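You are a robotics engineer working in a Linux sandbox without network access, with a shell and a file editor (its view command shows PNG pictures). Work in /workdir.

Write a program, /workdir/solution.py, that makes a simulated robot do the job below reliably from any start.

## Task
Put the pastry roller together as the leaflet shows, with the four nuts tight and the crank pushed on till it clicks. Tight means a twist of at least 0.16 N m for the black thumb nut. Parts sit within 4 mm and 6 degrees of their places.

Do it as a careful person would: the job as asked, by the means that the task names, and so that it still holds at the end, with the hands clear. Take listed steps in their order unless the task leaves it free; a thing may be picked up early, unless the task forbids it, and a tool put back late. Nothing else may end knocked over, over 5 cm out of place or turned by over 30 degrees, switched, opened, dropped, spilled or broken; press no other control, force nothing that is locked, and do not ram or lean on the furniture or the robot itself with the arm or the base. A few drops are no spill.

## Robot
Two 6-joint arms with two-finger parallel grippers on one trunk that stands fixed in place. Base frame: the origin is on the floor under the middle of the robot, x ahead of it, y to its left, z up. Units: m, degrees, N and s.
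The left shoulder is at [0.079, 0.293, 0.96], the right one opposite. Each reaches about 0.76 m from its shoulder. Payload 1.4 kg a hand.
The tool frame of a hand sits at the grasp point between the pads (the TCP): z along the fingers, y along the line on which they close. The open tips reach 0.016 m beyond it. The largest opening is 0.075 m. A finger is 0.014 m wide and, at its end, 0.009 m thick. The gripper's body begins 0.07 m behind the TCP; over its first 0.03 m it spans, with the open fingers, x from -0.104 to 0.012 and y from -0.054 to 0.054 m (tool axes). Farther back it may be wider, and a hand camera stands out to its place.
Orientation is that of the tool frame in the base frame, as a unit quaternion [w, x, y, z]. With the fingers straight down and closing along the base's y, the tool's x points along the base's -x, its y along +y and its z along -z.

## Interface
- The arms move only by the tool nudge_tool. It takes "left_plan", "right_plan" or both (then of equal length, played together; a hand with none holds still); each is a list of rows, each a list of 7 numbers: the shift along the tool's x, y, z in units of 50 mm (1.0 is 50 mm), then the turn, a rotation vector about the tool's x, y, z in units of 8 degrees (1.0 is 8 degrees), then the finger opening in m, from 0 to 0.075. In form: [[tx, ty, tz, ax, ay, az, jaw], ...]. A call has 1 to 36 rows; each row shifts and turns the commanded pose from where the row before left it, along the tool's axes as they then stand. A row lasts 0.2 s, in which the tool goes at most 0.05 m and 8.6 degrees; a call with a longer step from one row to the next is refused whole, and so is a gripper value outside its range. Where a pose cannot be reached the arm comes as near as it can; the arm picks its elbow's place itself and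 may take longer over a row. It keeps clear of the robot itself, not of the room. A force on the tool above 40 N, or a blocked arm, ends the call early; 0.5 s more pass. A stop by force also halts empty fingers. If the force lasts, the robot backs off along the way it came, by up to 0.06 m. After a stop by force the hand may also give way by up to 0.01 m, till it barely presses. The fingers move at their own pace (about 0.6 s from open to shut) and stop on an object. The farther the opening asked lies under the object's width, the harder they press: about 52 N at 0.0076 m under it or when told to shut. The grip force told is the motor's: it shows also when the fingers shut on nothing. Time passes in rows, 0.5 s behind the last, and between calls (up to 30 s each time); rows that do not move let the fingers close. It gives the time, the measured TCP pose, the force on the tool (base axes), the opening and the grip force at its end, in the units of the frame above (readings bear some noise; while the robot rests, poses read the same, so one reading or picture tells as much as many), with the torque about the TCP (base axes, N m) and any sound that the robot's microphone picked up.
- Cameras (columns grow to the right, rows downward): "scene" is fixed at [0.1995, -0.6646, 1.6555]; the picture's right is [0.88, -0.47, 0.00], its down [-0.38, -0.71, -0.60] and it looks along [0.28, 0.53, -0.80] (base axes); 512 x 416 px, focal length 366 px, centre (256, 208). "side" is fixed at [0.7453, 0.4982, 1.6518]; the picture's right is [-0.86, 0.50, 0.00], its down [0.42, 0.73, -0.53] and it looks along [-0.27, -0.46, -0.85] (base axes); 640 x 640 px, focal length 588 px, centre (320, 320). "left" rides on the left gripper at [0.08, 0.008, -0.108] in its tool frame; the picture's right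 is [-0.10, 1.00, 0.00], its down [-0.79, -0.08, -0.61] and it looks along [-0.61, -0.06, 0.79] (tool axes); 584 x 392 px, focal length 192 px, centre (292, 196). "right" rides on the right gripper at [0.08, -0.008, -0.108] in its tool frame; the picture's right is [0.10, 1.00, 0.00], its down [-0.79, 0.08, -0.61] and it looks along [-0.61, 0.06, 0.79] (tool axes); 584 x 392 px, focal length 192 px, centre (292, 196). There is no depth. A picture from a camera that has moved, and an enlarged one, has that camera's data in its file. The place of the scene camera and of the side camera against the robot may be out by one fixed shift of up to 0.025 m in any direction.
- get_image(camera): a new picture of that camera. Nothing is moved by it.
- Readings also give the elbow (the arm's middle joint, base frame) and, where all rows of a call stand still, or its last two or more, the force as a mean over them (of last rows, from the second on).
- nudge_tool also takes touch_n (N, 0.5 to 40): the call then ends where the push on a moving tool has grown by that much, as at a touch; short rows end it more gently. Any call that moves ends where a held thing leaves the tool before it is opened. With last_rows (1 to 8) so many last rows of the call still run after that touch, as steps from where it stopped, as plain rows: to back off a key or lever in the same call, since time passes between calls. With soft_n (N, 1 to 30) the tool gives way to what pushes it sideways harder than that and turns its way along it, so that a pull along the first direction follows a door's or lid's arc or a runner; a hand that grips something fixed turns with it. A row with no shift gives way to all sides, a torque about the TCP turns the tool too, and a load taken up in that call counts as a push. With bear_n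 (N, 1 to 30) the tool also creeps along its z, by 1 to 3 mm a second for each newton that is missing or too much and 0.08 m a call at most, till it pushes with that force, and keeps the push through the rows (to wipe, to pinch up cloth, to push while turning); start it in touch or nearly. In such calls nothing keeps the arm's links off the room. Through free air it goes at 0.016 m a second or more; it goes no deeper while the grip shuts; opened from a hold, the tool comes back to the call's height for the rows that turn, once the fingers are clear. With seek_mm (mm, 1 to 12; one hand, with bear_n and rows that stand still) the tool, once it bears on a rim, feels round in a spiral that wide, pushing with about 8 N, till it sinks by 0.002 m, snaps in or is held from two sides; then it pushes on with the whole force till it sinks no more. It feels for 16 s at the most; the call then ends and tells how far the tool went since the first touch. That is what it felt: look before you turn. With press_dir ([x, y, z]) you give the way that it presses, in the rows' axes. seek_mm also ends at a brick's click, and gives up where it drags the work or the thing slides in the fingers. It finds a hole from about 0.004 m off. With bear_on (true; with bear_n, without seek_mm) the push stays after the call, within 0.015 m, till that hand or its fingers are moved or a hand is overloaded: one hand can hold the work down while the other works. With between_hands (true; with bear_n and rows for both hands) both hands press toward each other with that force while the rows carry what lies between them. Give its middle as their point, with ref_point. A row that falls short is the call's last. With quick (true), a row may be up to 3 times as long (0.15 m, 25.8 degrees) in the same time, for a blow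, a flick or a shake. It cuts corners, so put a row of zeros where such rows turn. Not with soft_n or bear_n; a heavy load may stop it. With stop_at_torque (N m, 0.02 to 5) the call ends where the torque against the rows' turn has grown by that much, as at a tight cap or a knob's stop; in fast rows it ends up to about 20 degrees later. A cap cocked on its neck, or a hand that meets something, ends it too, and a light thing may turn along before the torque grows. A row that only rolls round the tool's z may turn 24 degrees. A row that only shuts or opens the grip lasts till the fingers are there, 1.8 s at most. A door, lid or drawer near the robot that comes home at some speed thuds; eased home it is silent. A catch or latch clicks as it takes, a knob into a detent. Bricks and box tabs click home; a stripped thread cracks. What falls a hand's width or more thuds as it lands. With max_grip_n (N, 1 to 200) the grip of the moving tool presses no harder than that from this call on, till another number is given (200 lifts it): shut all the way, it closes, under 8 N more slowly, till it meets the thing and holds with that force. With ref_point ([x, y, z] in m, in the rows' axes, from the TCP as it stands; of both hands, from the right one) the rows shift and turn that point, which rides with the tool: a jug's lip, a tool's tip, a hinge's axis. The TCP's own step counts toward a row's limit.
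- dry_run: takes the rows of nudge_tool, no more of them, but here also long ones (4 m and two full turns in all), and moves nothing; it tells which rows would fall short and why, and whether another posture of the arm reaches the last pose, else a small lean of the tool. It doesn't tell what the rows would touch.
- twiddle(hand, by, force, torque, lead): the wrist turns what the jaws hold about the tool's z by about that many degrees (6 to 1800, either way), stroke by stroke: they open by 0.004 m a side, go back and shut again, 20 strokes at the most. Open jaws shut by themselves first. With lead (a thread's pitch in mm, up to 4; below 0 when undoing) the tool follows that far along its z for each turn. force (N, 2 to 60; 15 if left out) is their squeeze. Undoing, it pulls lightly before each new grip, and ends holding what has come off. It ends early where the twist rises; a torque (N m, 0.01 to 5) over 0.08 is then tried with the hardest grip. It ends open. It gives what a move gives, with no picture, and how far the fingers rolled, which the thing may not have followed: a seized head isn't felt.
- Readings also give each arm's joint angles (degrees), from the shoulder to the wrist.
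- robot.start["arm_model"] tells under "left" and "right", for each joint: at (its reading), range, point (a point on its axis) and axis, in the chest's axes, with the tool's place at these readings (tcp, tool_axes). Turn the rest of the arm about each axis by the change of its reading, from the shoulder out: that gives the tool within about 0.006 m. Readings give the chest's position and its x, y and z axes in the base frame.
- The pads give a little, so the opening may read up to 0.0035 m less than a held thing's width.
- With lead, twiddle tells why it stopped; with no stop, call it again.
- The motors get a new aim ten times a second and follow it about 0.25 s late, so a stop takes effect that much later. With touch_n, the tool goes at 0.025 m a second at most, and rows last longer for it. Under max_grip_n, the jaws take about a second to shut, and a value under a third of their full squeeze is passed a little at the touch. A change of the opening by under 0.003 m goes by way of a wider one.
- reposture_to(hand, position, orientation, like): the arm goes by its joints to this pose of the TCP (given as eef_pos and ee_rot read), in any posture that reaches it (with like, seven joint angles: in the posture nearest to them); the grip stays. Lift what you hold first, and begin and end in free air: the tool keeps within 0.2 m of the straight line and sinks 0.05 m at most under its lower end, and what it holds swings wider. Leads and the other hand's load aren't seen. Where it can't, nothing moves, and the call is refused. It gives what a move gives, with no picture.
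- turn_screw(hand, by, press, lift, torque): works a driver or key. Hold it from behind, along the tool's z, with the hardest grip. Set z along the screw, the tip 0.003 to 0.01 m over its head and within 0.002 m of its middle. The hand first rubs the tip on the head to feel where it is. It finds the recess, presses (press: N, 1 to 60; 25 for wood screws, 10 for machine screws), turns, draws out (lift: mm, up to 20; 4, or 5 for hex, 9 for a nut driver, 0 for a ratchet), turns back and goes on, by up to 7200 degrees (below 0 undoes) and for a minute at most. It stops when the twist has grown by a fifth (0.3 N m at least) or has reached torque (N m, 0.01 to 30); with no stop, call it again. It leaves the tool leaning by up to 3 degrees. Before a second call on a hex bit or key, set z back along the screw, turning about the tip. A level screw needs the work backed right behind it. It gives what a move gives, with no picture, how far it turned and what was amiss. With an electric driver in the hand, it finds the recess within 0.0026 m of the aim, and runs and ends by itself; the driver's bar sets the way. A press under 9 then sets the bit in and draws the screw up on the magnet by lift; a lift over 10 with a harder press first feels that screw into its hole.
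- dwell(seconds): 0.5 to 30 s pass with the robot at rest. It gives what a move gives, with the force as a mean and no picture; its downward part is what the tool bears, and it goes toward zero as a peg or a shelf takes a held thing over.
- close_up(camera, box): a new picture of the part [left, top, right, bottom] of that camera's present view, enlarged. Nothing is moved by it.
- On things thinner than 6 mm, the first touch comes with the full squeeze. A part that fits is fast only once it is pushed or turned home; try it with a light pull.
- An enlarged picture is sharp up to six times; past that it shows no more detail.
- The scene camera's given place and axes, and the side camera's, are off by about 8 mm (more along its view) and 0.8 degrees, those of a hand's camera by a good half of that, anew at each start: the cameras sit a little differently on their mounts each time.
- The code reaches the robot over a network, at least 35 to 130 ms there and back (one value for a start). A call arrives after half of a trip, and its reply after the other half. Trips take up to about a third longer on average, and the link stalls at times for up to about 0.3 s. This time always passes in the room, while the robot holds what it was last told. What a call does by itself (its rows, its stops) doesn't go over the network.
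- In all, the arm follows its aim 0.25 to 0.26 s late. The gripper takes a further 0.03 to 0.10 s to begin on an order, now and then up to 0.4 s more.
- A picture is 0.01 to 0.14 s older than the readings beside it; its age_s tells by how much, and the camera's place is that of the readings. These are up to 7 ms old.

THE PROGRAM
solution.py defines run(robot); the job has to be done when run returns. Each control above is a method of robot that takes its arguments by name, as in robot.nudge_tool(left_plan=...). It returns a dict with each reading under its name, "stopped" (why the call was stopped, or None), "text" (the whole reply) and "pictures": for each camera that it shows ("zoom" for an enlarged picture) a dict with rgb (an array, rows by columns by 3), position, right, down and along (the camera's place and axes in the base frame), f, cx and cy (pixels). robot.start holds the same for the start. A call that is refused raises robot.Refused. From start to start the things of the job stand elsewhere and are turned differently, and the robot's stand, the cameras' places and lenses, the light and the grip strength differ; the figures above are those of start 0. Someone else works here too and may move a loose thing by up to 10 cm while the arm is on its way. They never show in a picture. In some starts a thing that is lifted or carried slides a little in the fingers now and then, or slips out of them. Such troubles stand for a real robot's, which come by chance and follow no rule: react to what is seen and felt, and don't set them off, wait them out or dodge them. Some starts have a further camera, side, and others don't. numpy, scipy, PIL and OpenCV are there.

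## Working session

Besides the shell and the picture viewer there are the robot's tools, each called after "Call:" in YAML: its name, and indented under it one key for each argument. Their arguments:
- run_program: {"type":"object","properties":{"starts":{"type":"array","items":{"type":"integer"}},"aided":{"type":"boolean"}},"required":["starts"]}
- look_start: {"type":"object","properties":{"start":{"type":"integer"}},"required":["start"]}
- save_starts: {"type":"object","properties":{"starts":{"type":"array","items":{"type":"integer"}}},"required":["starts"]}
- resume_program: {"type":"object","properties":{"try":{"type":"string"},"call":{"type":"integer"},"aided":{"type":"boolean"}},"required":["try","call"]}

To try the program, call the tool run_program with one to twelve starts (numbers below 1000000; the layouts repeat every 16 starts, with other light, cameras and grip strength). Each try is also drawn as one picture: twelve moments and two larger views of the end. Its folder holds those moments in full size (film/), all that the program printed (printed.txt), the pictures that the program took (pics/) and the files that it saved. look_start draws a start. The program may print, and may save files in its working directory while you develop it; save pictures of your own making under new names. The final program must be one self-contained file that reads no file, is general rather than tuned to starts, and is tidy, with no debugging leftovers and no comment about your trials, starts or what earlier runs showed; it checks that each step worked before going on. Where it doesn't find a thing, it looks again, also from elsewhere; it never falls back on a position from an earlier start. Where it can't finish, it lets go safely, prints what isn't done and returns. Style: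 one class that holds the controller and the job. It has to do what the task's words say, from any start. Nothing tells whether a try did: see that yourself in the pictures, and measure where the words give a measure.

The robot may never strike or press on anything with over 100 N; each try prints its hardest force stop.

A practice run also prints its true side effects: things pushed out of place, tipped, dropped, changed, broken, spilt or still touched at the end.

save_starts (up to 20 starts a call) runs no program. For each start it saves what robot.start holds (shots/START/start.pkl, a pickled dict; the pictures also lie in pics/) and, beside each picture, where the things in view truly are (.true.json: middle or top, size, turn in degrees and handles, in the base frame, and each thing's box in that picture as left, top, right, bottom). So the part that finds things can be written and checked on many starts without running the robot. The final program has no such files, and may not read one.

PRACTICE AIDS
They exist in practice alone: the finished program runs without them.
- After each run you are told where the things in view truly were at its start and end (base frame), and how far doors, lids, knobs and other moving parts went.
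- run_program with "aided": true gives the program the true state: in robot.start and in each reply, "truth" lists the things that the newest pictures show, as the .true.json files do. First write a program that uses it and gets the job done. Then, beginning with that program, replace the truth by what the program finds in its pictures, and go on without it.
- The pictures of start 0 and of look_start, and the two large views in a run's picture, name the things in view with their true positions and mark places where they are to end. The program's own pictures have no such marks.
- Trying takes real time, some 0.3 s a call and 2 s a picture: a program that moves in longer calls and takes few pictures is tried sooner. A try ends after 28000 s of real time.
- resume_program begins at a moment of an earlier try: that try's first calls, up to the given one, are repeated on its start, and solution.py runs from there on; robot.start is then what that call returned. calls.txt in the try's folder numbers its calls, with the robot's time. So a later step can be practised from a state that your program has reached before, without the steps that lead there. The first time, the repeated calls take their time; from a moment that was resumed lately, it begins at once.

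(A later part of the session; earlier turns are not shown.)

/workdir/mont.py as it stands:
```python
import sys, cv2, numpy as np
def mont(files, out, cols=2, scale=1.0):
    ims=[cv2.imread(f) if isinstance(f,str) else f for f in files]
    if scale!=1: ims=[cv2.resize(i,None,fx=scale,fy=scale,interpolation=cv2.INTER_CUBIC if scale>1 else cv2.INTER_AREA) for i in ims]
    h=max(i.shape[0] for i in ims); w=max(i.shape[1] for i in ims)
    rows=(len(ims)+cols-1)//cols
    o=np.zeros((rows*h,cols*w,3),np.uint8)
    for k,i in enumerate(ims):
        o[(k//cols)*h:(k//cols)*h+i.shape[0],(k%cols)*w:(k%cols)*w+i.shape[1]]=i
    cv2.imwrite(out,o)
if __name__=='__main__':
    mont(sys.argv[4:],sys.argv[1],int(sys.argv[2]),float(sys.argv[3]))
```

View /workdir/v/a.png

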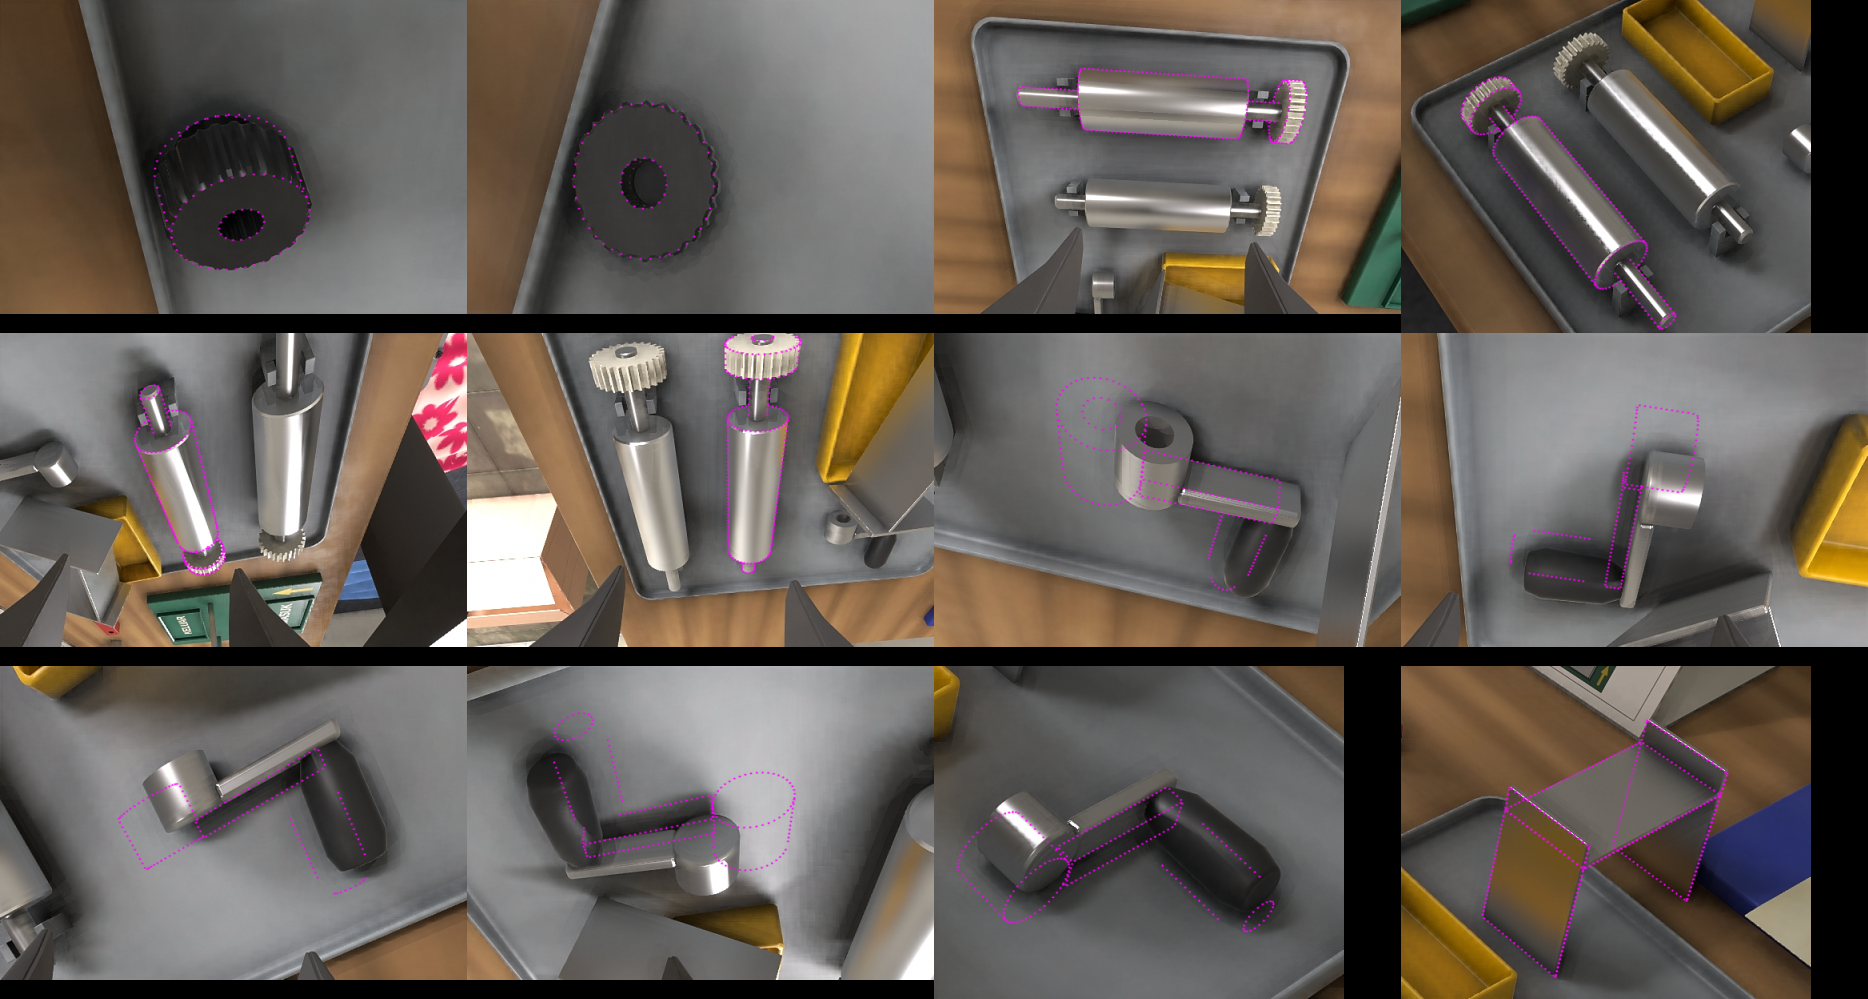

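```bash
cd /workdir; ls; ls dev runs; cat dev/lib0.py
```

```text
dev
mont.py
pics
runs
shots
solution.py
start0
v
dev:
e1.py
e2.py
f1.py
f2.py
g1.py
g2.py
g3.py
g4.py
g5.py
g6.py
kin0.py
lib0.py
ov1.py
showlog.py
views.pkl
vis0.py

runs:
002_start3
003_start3
004_start1
004_start12
004_start3
004_start7
005_start3
import numpy as np, cv2, time, pickle
from scipy.spatial.transform import Rotation as Rot
D=np.radians
def rx(a): c,s=np.cos(D(a)),np.sin(D(a)); return np.array([[1,0,0],[0,c,-s],[0,s,c]])
def ry(a): c,s=np.cos(D(a)),np.sin(D(a)); return np.array([[c,0,s],[0,1,0],[-s,0,c]])
def rz(a): c,s=np.cos(D(a)),np.sin(D(a)); return np.array([[c,-s,0],[s,c,0],[0,0,1]])
def pose(R,p):
    T=np.eye(4); T[:3,:3]=R; T[:3,3]=p; return T
def inv(T): return pose(T[:3,:3].T,-T[:3,:3].T@T[:3,3])
def rotvec(R): return Rot.from_matrix(R).as_rotvec()
SH={'left':np.array([.06,.3,.96]),'right':np.array([.06,-.3,.96])}
TCP=np.array([.044,0,.1663])
def fk(h,q):
    Z=rz(q[0]); p=SH[h]+Z@(np.array([.02,0,0])+ry(q[1])[:,2]*.264+ry(q[1]+q[2]-13.76)[:,2]*.2522+ry(q[1]+q[2]+q[3])[:,2]*.074)
    R=Z@ry(q[1]+q[2]+q[3])@rx(q[4])@rz(q[5])
    return pose(R,p+R@TCP)
def ik(h,T,margin=1.0):
    R=T[:3,:3]; W=T[:3,3]-R@TCP-SH[h]
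    az=np.degrees(np.arctan2(W[1],W[0])); M=rz(az).T@R
    q5=np.degrees(np.arcsin(-M[1,2])); p=np.degrees(np.arctan2(M[0,2],M[2,2]))%360
    q6=np.degrees(np.arctan2(M[1,0],M[1,1]))
    u=np.hypot(W[0],W[1])-.02-.074*np.sin(D(p)); v=W[2]-.074*np.cos(D(p))
    c=(u*u+v*v-.264**2-.2522**2)/(2*.264*.2522)
    if abs(c)>.995: return None
    e=np.arccos(c); q2=np.degrees(np.arctan2(u,v)-np.arctan2(.2522*np.sin(e),.264+.2522*np.cos(e))); q3=np.degrees(e)+13.76
    q=np.array([az,q2,q3,p-q2-q3,q5,q6])
    if abs(q[3])>88-margin or abs(q6)>118-margin or q2>118-margin or q3>175-margin or abs(q5)>88-margin: return None
    return q
def down(p,yaw=0,pitch=0,roll=0):
    return pose(rz(yaw)@ry(180-pitch)@rx(roll),p)
def campose(p): return pose(np.c_[p['right'],p['down'],p['along']],p['position'])
def proj(p,X):
    c=(np.asarray(X)-p['position'])@np.c_[p['right'],p['down'],p['along']]
    return c[...,:2]/c[...,2:]*p['f']+[p['cx'],p['cy']]
class Dev:
    def __init__(s,robot):
        s.r=robot; s.last=robot.start; s.cmd={h:s.meas(h) for h in SH}; s.jaw={h:s.last[h+'_finger_gap'] if s.last[h+'_grasp_force']<3 else 0 for h in SH}; s.log=[]; s.n=0
        s.jaw={h:min(.075,j) for h,j in s.jaw.items()}
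    def meas(s,h):
        w,x,y,z=s.last[h+'_ee_rot']; return pose(Rot.from_quat([x,y,z,w]).as_matrix(),s.last[h+'_eef_pos'])
    def q(s,h):
        a=s.last[h+'_joint angles']; m=1 if h=='right' else -1
        return np.array([m*a[0],a[1],a[3],a[4],m*(a[5]-90),m*a[6]])
    def rows(s,h,path,jaw):
        out=[]; T=s.cmd[h]
        for U in path:
            d=inv(T)@U; out.append([*map(float,d[:3,3]/.05),*map(float,np.degrees(rotvec(d[:3,:3]))/8),float(jaw)]); T=U
        return out
    def play(s,h,path,jaw=None,**kw):
        if jaw is not None: s.jaw[h]=jaw
        for i in range(0,len(path),36):
            part=path[i:i+36]
            s.last=s.r.nudge_tool(**{h+'_plan':s.rows(h,part,s.jaw[h])},**kw); s.cmd[h]=part[-1]
            if s.last['stopped']:
                print('STOP',s.last['stopped']); s.cmd[h]=s.meas(h); break
        return s.last
    def line(s,h,T,step=.045,turn=8,**kw):
        A=s.cmd[h]; w=rotvec(A[:3,:3].T@T[:3,:3]); n=max(1,int(np.ceil(max(np.linalg.norm(T[:3,3]-A[:3,3])/step,np.degrees(np.linalg.norm(w))/turn))))
        return s.play(h,[pose(A[:3,:3]@Rot.from_rotvec(w*k/n).as_matrix(),A[:3,3]+(T[:3,3]-A[:3,3])*k/n) for k in range(1,n+1)],**kw)
    def joint(s,h,T,**kw):
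        q0=ik(h,s.cmd[h],-5); q1=ik(h,T)
        if q1 is None: print('unreachable',T[:3,3]); return None
        for n in range(1,200):
            path=[fk(h,q0+(q1-q0)*k/n) for k in range(n+1)]
            ds=[inv(a)@b for a,b in zip(path,path[1:])]
            if max(np.linalg.norm(d[:3,3]) for d in ds)<.048 and max(np.degrees(np.linalg.norm(rotvec(d[:3,:3]))) for d in ds)<8.4: break
        return s.play(h,path[1:],**kw)
    def pic(s,cam,box=None,tag=''):
        r=s.r.get_image(camera=cam) if box is None else s.r.close_up(camera=cam,box=[float(b) for b in box])
        p=dict(list(r['pictures'].values())[0]); p.update(cam=cam,tag=tag,last={k:v for k,v in s.last.items() if k not in('pictures','text','truth','arm_model')},cmd={h:T.copy() for h,T in s.cmd.items()},box=box,truth=r.get('truth'))
        s.log.append(p); return p
    def save(s): pickle.dump(s.log,open('log.pkl','wb'))
    def show(s,h,tag=''):
        e=inv(s.cmd[h])@s.meas(h)
        print(tag,'t=%.1f'%s.last['t'],'pos',s.last[h+'_eef_pos'],'lag mm',np.round((s.meas(h)[:3,3]-s.cmd[h][:3,3])*1e3,1),'deg',np.round(np.degrees(rotvec(e[:3,:3])),1),'F',s.last[h+'_contact_force'],'gap',s.last[h+'_finger_gap'],s.last[h+'_grasp_force'],s.last['stopped'] or '')
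def look_pose(h,target,az,el,dist,rng,zmin=.9):
    """camera at azimuth/elevation from target; returns reachable tool pose"""
    eye=np.array(target)+dist*np.array([np.cos(D(az))*np.cos(D(el)),np.sin(D(az))*np.cos(D(el)),np.sin(D(el))]); best=None
    for k in range(3000):
        R=down([0,0,0],rng.uniform(-180,180),rng.uniform(-50,50),rng.uniform(-40,40))[:3,:3]
        C=np.array([[0,1,0],[-.79,0,-.61],[-.61,0,.79]])@R.T@(np.array(target)-eye)
        uv=C[:2]/C[2]*192+[292,196]
        if C[2]<0 or not(190<uv[0]<394 and 70<uv[1]<135): continue
        T=pose(R,eye-R@[.08,0,-.108]); q=ik(h,T,3)
        if q is None or T[2,3]<zmin or T[0,3]<.2 or eye[0]<.17: continue
        c=np.hypot(uv[0]-292,uv[1]-130)+abs(q[5])*.3+abs(q[4])
        if best is None or c<best[0]: best=(c,T)
def zoom_box(p,X,half):
    u=proj(p,X); H,W=p['rgb'].shape[:2]; d=(np.array(X)-p['position'])@p['along']; r=max(half/d*p['f'],H/12); r=min(r,H/2); w=r*W/H
    x=np.clip(u[0],w,W-w); y=np.clip(u[1],r,H-r); return [x-w,y-r,x+w,y+r]
```

```bash
cd /workdir; cat dev/vis0.py; cat dev/g3.py; cat dev/g6.py
```

```text
from lib0 import *
from scipy.spatial import ConvexHull
UP=np.array([0,0,1.])
def unit(v): v=np.asarray(v,float); return v/(np.linalg.norm(v,axis=-1,keepdims=True)+1e-12)
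def act(T,X): return np.asarray(X)@T[:3,:3].T+T[:3,3]
def twist(x): return pose(Rot.from_rotvec(x[3:]).as_matrix(),x[:3])
class Shape:
    def __init__(s,step=.003): s.rows=[]; s.solids=[]; s.step=step; s.g=0
    def edge(s,a,b,n1=UP,n2=None,r=0.,n=None):
        a,b=np.array(a,float),np.array(b,float); L=np.linalg.norm(b-a); n=n or max(1,int(round(L/s.step)))
        for k in range(n): s.rows.append([*(a+(b-a)*(k+.5)/n),*((b-a)/L),*n1,*(n1 if n2 is None else n2),r,s.g])
    def loop(s,pts,n1=UP):
        for a,b in zip(pts,pts[1:]+pts[:1]): s.edge(a,b,n1)
    def rect(s,x0,x1,y0,y1,z): s.loop([(x0,y0,z),(x1,y0,z),(x1,y1,z),(x0,y1,z)])
    def solid(s,pts):
        pts=np.array(pts,float); s.solids.append((np.unique(ConvexHull(pts).equations.round(7),axis=0),pts))
    def box(s,lo,hi,edges=True):
        c=np.array([lo,hi],float); E=np.eye(3)
        s.solid([[c[i,0],c[j,1],c[k,2]] for i in(0,1) for j in(0,1) for k in(0,1)])
        if edges:
            for ax in range(3):
                u,v=(ax+1)%3,(ax+2)%3
                for i in(0,1):
                    for j in(0,1):
                        a=c[0].copy(); a[u]=c[i,u]; a[v]=c[j,v]; b=a.copy(); b[ax]=c[1,ax]
                        s.edge(a,b,E[u]*(2*i-1),E[v]*(2*j-1))
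    def ring(s,c,ax,r,rim=False,n=16):
        ax=np.array(ax,float); u=unit(np.cross(ax,[.3,.5,.8])); v=np.cross(ax,u)
        for a in np.arange(n)*2*np.pi/n:
            d=u*np.cos(a)+v*np.sin(a); s.rows.append([*(np.array(c)+r*d),*np.cross(ax,d),*ax,*(d if rim else ax),0,s.g])
    def rod(s,a,b,r,ends=(1,1),sides=True):
        a,b=np.array(a,float),np.array(b,float); ax=unit(b-a); u=unit(np.cross(ax,[.3,.5,.8])); v=np.cross(ax,u)
        s.solid([p+r*(u*np.cos(t)+v*np.sin(t)) for p in(a,b) for t in np.arange(10)*np.pi/5])
        if sides:
            for sg in(1,-1): s.edge(a,b,np.zeros(3),r=sg*r)
        n=max(12,int(2*np.pi*r/s.step))
        if ends[0]: s.ring(a,-ax,r,True,n)
        if ends[1]: s.ring(b,ax,r,True,n)
    def done(s): s.E=np.array(s.rows); return s
def hidden(solids,eye,X,grow=-.0003):
    out=np.zeros(len(X),bool); d=X-eye
    for eq,_ in solids:
        den=d@eq[:,:3].T; num=-(eq[:,:3]@eye+eq[:,3]-grow)
        t=num/np.where(np.abs(den)<1e-12,1e-12,den)
        out|=np.maximum(np.where(den<0,t,0).max(1),0)<np.minimum(np.where(den>=0,t,1).min(1),1)
    return out
def visible(sh,C,p,block=()):
    """C: object -> camera"""
    E=sh.E; eye=inv(C)[:3,3]; v=unit(eye-E[:,:3]); r=E[:,12]
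    side=unit(np.cross(E[:,3:6],v)); dist=np.linalg.norm(np.cross(E[:,3:6],eye-E[:,:3]),axis=1); k=np.clip(np.abs(r)/dist,0,.99)
    X=E[:,:3]+side*(r*np.sqrt(1-k*k))[:,None]+np.cross(side,E[:,3:6])*(np.abs(r)*k)[:,None]
    f1=(v*E[:,6:9]).sum(1); f2=(v*E[:,9:12]).sum(1)
    ok=(r!=0)|(np.maximum(f1,f2)>.08)
    ok&=np.abs((v*E[:,3:6]).sum(1))<.97
    Xc=act(C,X); ok&=Xc[:,2]>.02; u=Xc[:,:2]/np.maximum(Xc[:,2:],.02)*p['f']+[p['cx'],p['cy']]; H,W=p['rgb'].shape[:2]
    ok&=(u[:,0]>3)&(u[:,0]<W-4)&(u[:,1]>3)&(u[:,1]<H-4)
    i=np.flatnonzero(ok); i=i[~hidden(sh.solids,eye,X[i])]
    for solids,Cb,grow in block:
        Ci=inv(Cb); i=i[~hidden(solids,Ci[:3,3],act(Ci,Xc[i]),grow)]
    return i,X[i]
def pix(p,Xc): return Xc[...,:2]/Xc[...,2:]*p['f']+[p['cx']-.5,p['cy']-.5]
def normals(p,Xc,Tc):
    t=unit(Tc[:,:2]*Xc[:,2:]-Xc[:,:2]*Tc[:,2:]); return t,np.c_[-t[:,1],t[:,0]]
def profile(p,u,t,n,K,step=1.):
    if 'img' not in p: p['img']=cv2.GaussianBlur(p['rgb'].astype(np.float32),(0,0),.7)
    k=np.arange(-K-1,K+2)*step; acc=0
    for o in(-1.5,0,1.5):
        m=(u[:,None]+o*t[:,None]+k[None,:,None]*n[:,None]).astype(np.float32)
        acc=acc+cv2.remap(p['img'],m[...,0],m[...,1],cv2.INTER_LINEAR,borderMode=cv2.BORDER_REPLICATE)/3
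    g=np.linalg.norm(acc[:,2:]-acc[:,:-2],axis=2)/(np.linalg.norm(acc.mean(1),axis=1)[:,None]+40)
    a,b,c=g[:,:-2],g[:,1:-1],g[:,2:]; pk=(b>a)&(b>=c)
    off=k[2:-2]+step*np.clip(.5*(a-c)/np.minimum(a-2*b+c,-1e-6),-.5,.5)
    w=np.where(pk,b*b/(b*b+.08**2),0)*(b>.02)
    j=np.argsort(-np.where(pk,b,0),axis=1)[:,:4]
    return np.take_along_axis(off,j,1),np.take_along_axis(w,j,1)
def fit(sh,C,p,sigmas=(6,3,1.5,.8),prior=None,block=(),sel=None,out=None):
    C0=C.copy()
    for sg in sigmas:
        i,X=visible(sh,C,p,block)
        if sel is not None: m=np.isin(sh.E[i,13],sel); i,X=i[m],X[m]
        if len(i)<10: return C,0
        Xc=act(C,X); t,n=normals(p,Xc,sh.E[i,3:6]@C[:3,:3].T); u=pix(p,Xc)
        off,w=profile(p,u,t,n,int(2.5*sg)+3); goal=(u*n).sum(1)[:,None]+off
        for it in range(5):
            Xc=act(C,X); r=goal-(pix(p,Xc)*n).sum(1)[:,None]
            e=w*np.exp(-.5*(r/sg)**2); tot=e.sum(1); W=tot/(tot+.1); rr=(e*r).sum(1)/(tot+1e-12)
            G=p['f']/Xc[:,2:]*np.c_[n,-(n*Xc[:,:2]).sum(1)/Xc[:,2]]@C[:3,:3]; J=np.c_[G,np.cross(X,G)]
            H=J.T@(J*W[:,None])/sg**2; b=J.T@(W*rr)/sg**2
            Pm=np.diag(1/np.array([.03]*3+[.15]*3)**2) if prior is None else prior
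            d=inv(C)@C0; x0=np.r_[d[:3,3],rotvec(d[:3,:3])]
            C=C@twist(np.linalg.solve(H+Pm,b+Pm@x0))
    if out is not None: out.update(i=i,X=X,n=n,goal=(pix(p,Xc)*n).sum(1)+rr,W=W,rr=rr,H=H)
    return C,float(np.minimum(tot,1).mean())
def draw(p,sh,C,block=(),scale=1,im=None,col=(255,0,255)):
    if im is None: im=cv2.resize(p['rgb'][:,:,::-1],None,fx=scale,fy=scale,interpolation=cv2.INTER_CUBIC)
    i,X=visible(sh,C,p,block)
    for u in (pix(p,act(C,X))+.5)*scale-.5: cv2.circle(im,(int(u[0]*16),int(u[1]*16)),10,col,-1,cv2.LINE_AA,4)
    return im
def rectify(p,C,x0,x1,y0,y1,z,res):
    xs,ys=np.meshgrid(np.arange(x0,x1,res),np.arange(y1,y0,-res)); u=pix(p,act(C,np.stack([xs,ys,xs*0+z],-1))).astype(np.float32)
    return cv2.remap(p['rgb'][:,:,::-1].copy(),u[...,0],u[...,1],cv2.INTER_CUBIC)
def bundle(build,par,free,views,iters=4,sig=(3,1.5,.8),verbose=True,blockf=None):
    """views: list of [p,C]; refines par[free] and the poses"""
    from scipy.optimize import least_squares
    for it in range(iters):
        counts=[]; orig=Shape.edge; origr=Shape.ring
        def rec(s,a,b,n1=UP,n2=None,r=0.,n=None):
            n=n or max(1,int(round(np.linalg.norm(np.subtract(b,a))/s.step))); counts.append(n); orig(s,a,b,n1,n2,r,n)
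        def recr(s,c,ax,r,rim=False,n=16): counts.append(n); origr(s,c,ax,r,rim,n)
        Shape.edge,Shape.ring=rec,recr; sh=build(par); dE=[]
        for k in free:
            cs=iter(counts); Shape.edge=lambda s,a,b,n1=UP,n2=None,r=0.,n=None: orig(s,a,b,n1,n2,r,next(cs)); Shape.ring=lambda s,c,ax,r,rim=False,n=16: origr(s,c,ax,r,rim,next(cs))
            q=dict(par); q[k]+=.01; dE.append((build(q).E-sh.E)/.01)
        Shape.edge,Shape.ring=orig,origr
        A=np.eye(len(free))*.2; b=np.zeros(len(free)); scs=[]
        for v in views:
            p=v[0]; o={}; v[1],sc=fit(sh,v[1],p,sig,out=o,block=blockf(v) if blockf else (),prior=v[2] if len(v)>2 else None); scs.append(sc); p.pop('img',None)
            if not o: continue
            C=v[1]; X=o['X']; Xc=act(C,X); n=o['n']; W=o['W']; i=o['i']
            G=p['f']/Xc[:,2:]*np.c_[n,-(n*Xc[:,:2]).sum(1)/Xc[:,2]]@C[:3,:3]; J=np.c_[G,np.cross(X,G)]
            side=unit(np.cross(sh.E[i,3:6],inv(C)[:3,3]-X))
            K=np.stack([(G*(d[i,:3]+side*d[i,12:13])).sum(1) for d in dE],1)
            Hi=np.linalg.inv(J.T@(J*W[:,None])+(v[2] if len(v)>2 else np.eye(6))); KJ=K.T@(J*W[:,None])
            A+=K.T@(K*W[:,None])-KJ@Hi@KJ.T; b+=K.T@(W*o['rr'])-KJ@Hi@(J.T@(W*o['rr']))
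        dx=np.linalg.solve(A,b)
        for k,x in zip(free,dx): par[k]+=x*1.3
        if verbose: print(round(np.mean(scs),3),round(min(scs),2),{k:round(float(par[k]),2) for k in free})
    return build(par),scs
import sys; sys.path[:0]=['dev','.']
from vis0 import *
from mont import mont
def build(q):
    q={k:v/1e3 for k,v in q.items()}; t=q['t']
    s=Shape(.004); s.box([-q['px'],-q['py'],q['b']],[q['px'],q['py'],t])
    for a in(1,-1):
        for b in(1,-1):
            x,y=a*q['sx'],b*q['sy']
            s.g=1; s.rod([x,y,t],[x,y,q['top']-.002],q['sr'],(0,0)); s.ring([x,y,q['top']],UP,q['tr'],n=10)
    s.g=2
    for y0,y1 in((q['k0'],q['k1']),(-q['m1'],-q['m0'])):
        h=t+q['fh']; w=q['fw']; X=q['fx']
        s.box([-X,y0,t],[X,y1,h]); s.solids.pop(); s.rect(-X+w,X-w,y0+w,y1-w,h)
        c=[(-X+w,y0+w,t),(X-w,y0+w,t),(X-w,y1-w,t),(-X+w,y1-w,t)]
        for a,b,n in zip(c,c[1:]+c[:1],([0,1,0],[-1,0,0],[0,-1,0],[1,0,0])): s.edge(a,b,np.array(n))
        for lo,hi in(([-X,y0],[X,y0+w]),([-X,y1-w],[X,y1]),([-X,y0],[-X+w,y1]),([X-w,y0],[X,y1])): s.box(lo+[t],hi+[h],False)
    x=q['ax']; z=t+q['az']; s.g=3
    s.step=.002; s.loop([(x-q['aw'],q['a0'],z),(x+q['aw'],q['a0'],z),(x+q['aw'],q['a1'],z),(x+q['ah'],q['a1'],z),(x,q['a2'],z),(x-q['ah'],q['a1'],z),(x-q['aw'],q['a1'],z)])
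    return s.done()
par=dict(px=94.7,py=114.7,b=3,t=15,sx=70,sy=28,sr=3.9,top=145,tr=3,k0=46,k1=112,m0=46,m1=110,fh=5,fw=3,fx=59.5,ax=78.3,az=0.5,aw=3.4,ah=9.3,a0=-105.2,a1=-78,a2=-54.3)
def tool(p):
    l=p['last']; h=p['cam']; w,x,y,z=l[h+'_ee_rot']; return pose(Rot.from_quat([x,y,z,w]).as_matrix(),l[h+'_eef_pos'])
if __name__=='__main__':
    views=[]; sh=build(par); rng=np.random.default_rng(0)
    for st in (3,7,1,12):
        for p in pickle.load(open(f'runs/004_start{st}/log.pkl','rb')):
            if p['tag']!='zoom': continue
            t=[t for t in p['truth'] if 'base' in t['name']][0]; B=pose(rz(t['yaw']),t['centre'][:2]+[.74])
            T=tool(p); M=inv(T)@campose(p); res=[]
            for k in range(14):
                C=inv(T@twist(np.r_[0,0,0,rng.normal(0,D(2),3)]*(k>0))@M)@B
                C,sc=fit(sh,C,p,(16,10,6),sel=[0,3]); C,sc=fit(sh,C,p,(4,2.5,1.5),sel=[0,1,3]); res.append((sc,C))
                if sc>.6 and k>2: break
            sc,C=max(res,key=lambda r:r[0]); p['st']=st; p['B']=B; p.pop('img'); views.append([p,C])
    free=[k for k in par if k not in('sx','t')]
    sh,scs=bundle(build,par,free,views,3,(2,1.2),False)
    print(np.round(scs,2))
    sh,scs=bundle(build,par,free,views,6,(1.2,.8),False); print({k:round(float(v),2) for k,v in par.items()}, np.mean(scs))
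    pickle.dump([(dict(p,rgb=None),C,s) for (p,C),s in zip(views,scs)],open('dev/views.pkl','wb'))
import sys,json; sys.path[:0]=['dev','.']
from g3 import *
import g3
from scipy.optimize import least_squares
V=pickle.load(open('dev/views.pkl','rb'))
def model(h,q,M,x):
    W=pose(np.eye(3),SH[h])@twist(np.r_[x[12:15]/1e3,D(x[15:18])])@pose(np.eye(3),-SH[h])
    return W@fk(h,q+x[:6])@M@twist(np.r_[x[6:9]/1e3,D(x[9:12])])
TH={}
for h in SH:
    dat=[(ik(h,tool(p),-9),inv(tool(p))@campose(p),p['B']@inv(C)) for p,C,s in V if p['st']==3 and p['cam']==h and s>.53]
    def res(x):
        es=[inv(model(h,q,M,x))@Tc for q,M,Tc in dat]
        return np.r_[np.ravel([np.r_[e[:3,3]*1e3,np.degrees(rotvec(e[:3,:3]))*4] for e in es]),x[:6]/3,x[6:9]/4,x[9:12]/.5,x[12:15]/5,x[15:18]/2]
    TH[h]=least_squares(res,np.zeros(18),loss='soft_l1').x
def cam(p): return model(p['cam'],ik(p['cam'],tool(p),-9),inv(tool(p))@campose(p),TH[p['cam']])
def ld(run,n):
    p={k:np.array(v) if isinstance(v,list) else v for k,v in json.load(open(f'runs/{run}/pics/{n}.json')).items()}; p['rgb']=cv2.imread(f'runs/{run}/pics/{n}.png')[:,:,::-1].copy(); return p
L=pickle.load(open('runs/005_start3/log.pkl','rb'))
def mm(q): return {k:v/1e3 for k,v in q.items()}
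def block(q,H):
    q=mm(q); s=Shape(.002); s.box([-q['w'],-q['l'],0],[q['w'],q['l'],H+q['dh']])
    for b in(1,-1): s.ring([0,b*q['hy'],H+q['dh']],UP,q['hr'],n=16)
    if 'g' in q:
        for b in(1,-1): s.edge([-q['w'],b*q['g'],H+q['dh']],[q['w'],b*q['g'],H+q['dh']])
    return s.done()
def roller(q):
    q=mm(q); s=Shape(.003); X=lambda x:[x,0,0]
    s.rod(X(-q['b']),X(q['b']),q['r']); s.rod(X(q['b']),X(q['e']),q['s'],(0,1)); s.rod(X(-q['g0']),X(-q['b']),q['s'],(0,0)); s.rod(X(-q['g1']),X(-q['g0']),q['gr']); s.rod(X(-q['g2']),X(-q['g1']),q['s'],(1,0),False)
    return s.done()
def crank(q):
    q=mm(q); s=Shape(.002)   # x along the hub axis, mouth at x=0, arm along +y
    s.rod([0,0,0],[q['hl'],0,0],q['hr']); s.ring([0,0,0],[-1,0,0],q['br'],n=16)
    s.box([q['a0'],q['hr'],-q['aw']],[q['a1'],q['al'],q['aw']])
    s.rod([q['g0'],q['gy'],0],[q['g1'],q['gy'],0],q['gr'],(0,0)); s.rod([q['g1'],q['gy'],0],[q['g2'],q['gy'],0],q['er'],(0,1),False)
    return s.done()
def nut(q):
    q=mm(q); s=Shape(.002); s.rod([0,0,q['c']],[0,0,q['h']],q['r']); s.rod([0,0,0],[0,0,q['c']],q['cr'],(1,0)); s.ring([0,0,q['h']],UP,q['hr'],n=16); return s.done()
def feed(q):
    q=mm(q); s=Shape(.003)
    s.box([-q['l'],-q['w'],0],[-q['l']+q['t'],q['w'],q['h']]); s.box([q['l']-q['t'],-q['w'],0],[q['l'],q['w'],q['h']]); s.box([-q['l']+q['t'],-q['w'],q['d']-q['dt']],[q['l']-q['t'],q['w'],q['d']]); return s.done()
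def pan(q):
    q=mm(q); s=Shape(.003); s.box([-q['l'],-q['w'],0],[q['l'],q['w'],q['h']]); s.rect(-q['l']+q['t'],q['l']-q['t'],-q['w']+q['t'],q['w']-q['t'],q['h']); return s.done()
PR=np.diag(1/np.array([.002]*3+[.005]*3)**2)
def go(name,build,par,free,pics,T,sig=(14,8,4,2)):
    sh=build(par); vs=[]
    for p in pics:
        C=inv(p['T'] if 'T' in p else cam(p))@T; C,sc=fit(sh,C,p,sig,prior=PR*30); vs.append([p,C,PR])
    sh,sc=bundle(build,par,free,vs,5,(4,2),False); sh,sc=bundle(build,par,free,vs,5,(1.5,1),False)
    print(name,np.round(sc,2),{k:round(float(v),1) for k,v in par.items()})
    return [draw(v[0],sh,v[1]) for v in vs]
if __name__=='__main__':
    tag=lambda t:[p for p in L if p['tag']==t]; ims=[]
    q=lambda **k:dict(w=11,l=40,dh=0,hy=28,hr=5,**k)
    go('mid',lambda q:block(q,.04),q(g=6.5),['w','l','dh','hr','g'],tag('mid'),pose(rz(99),[.414,.167,.744]))
    go('low',lambda q:block(q,.02),q(g=6.5),['w','l','dh','hr','g'],tag('low'),pose(rz(174),[.349,.167,.744]))
    go('cap',lambda q:block(q,.02),q(),['w','l','dh','hr'],tag('cap'),pose(rz(160),[.493,.12,.744]))
    go('riser',lambda q:block(q,.04),q(),['w','l','dh','hr'],tag('riser'),pose(rz(96),[.397,.264,.744]))
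    ims+=go('nut',nut,dict(r=13.8,h=18,c=4,cr=10,hr=4),['c','cr','hr','h'],tag('nut'),pose(rz(0),[.266,.201,.744]))
    sp=[ld('002_start3',f'0{k:02}_zoom') for k in range(6,12)]; B=pose(rz(-93),[.352,-.164,.74]); bs=g3.build(g3.par)
    C,sc=fit(bs,inv(campose(sp[0]))@B,sp[0],(20,14,8),sel=[0,3]); C,sc=fit(bs,C,sp[0],(5,3,1.5,1)); print('scene',sc)
    for p in sp: p['T']=B@inv(C)
    r=dict(b=55,r=19.5,e=103,s=6,g0=84,g1=94,gr=21.5,g2=97)
    ims+=go('long',roller,dict(r),list(r),tag('roll')+[sp[4]],pose(rz(-90),[.286,-.464,.767]))[::3]
    ims+=go('short',roller,dict(r,e=85),list(r),tag('roll')+[sp[4]],pose(rz(-90),[.361,-.464,.767]))[1:3]
    c=dict(hl=22,hr=13,br=6.3,a0=15,a1=21,aw=7,al=62,g0=30,g1=58,g2=66,gy=54,gr=10.5,er=7)
    ims+=go('crank',crank,c,list(c),tag('crank')[:4]+[sp[3]],pose(rz(-90),[.436,-.513,.757]),(30,20,14,8,4))
    f=dict(l=54,w=27,h=94,t=2.5,d=80,dt=2.5)
    ims+=go('feed',feed,f,['t','d','dt','w'],[sp[2],sp[1]],pose(rz(2)@ry(2),[.5525,-.425,.742]))[:1]
    mont(ims,'v/a.png',4,.8)
```

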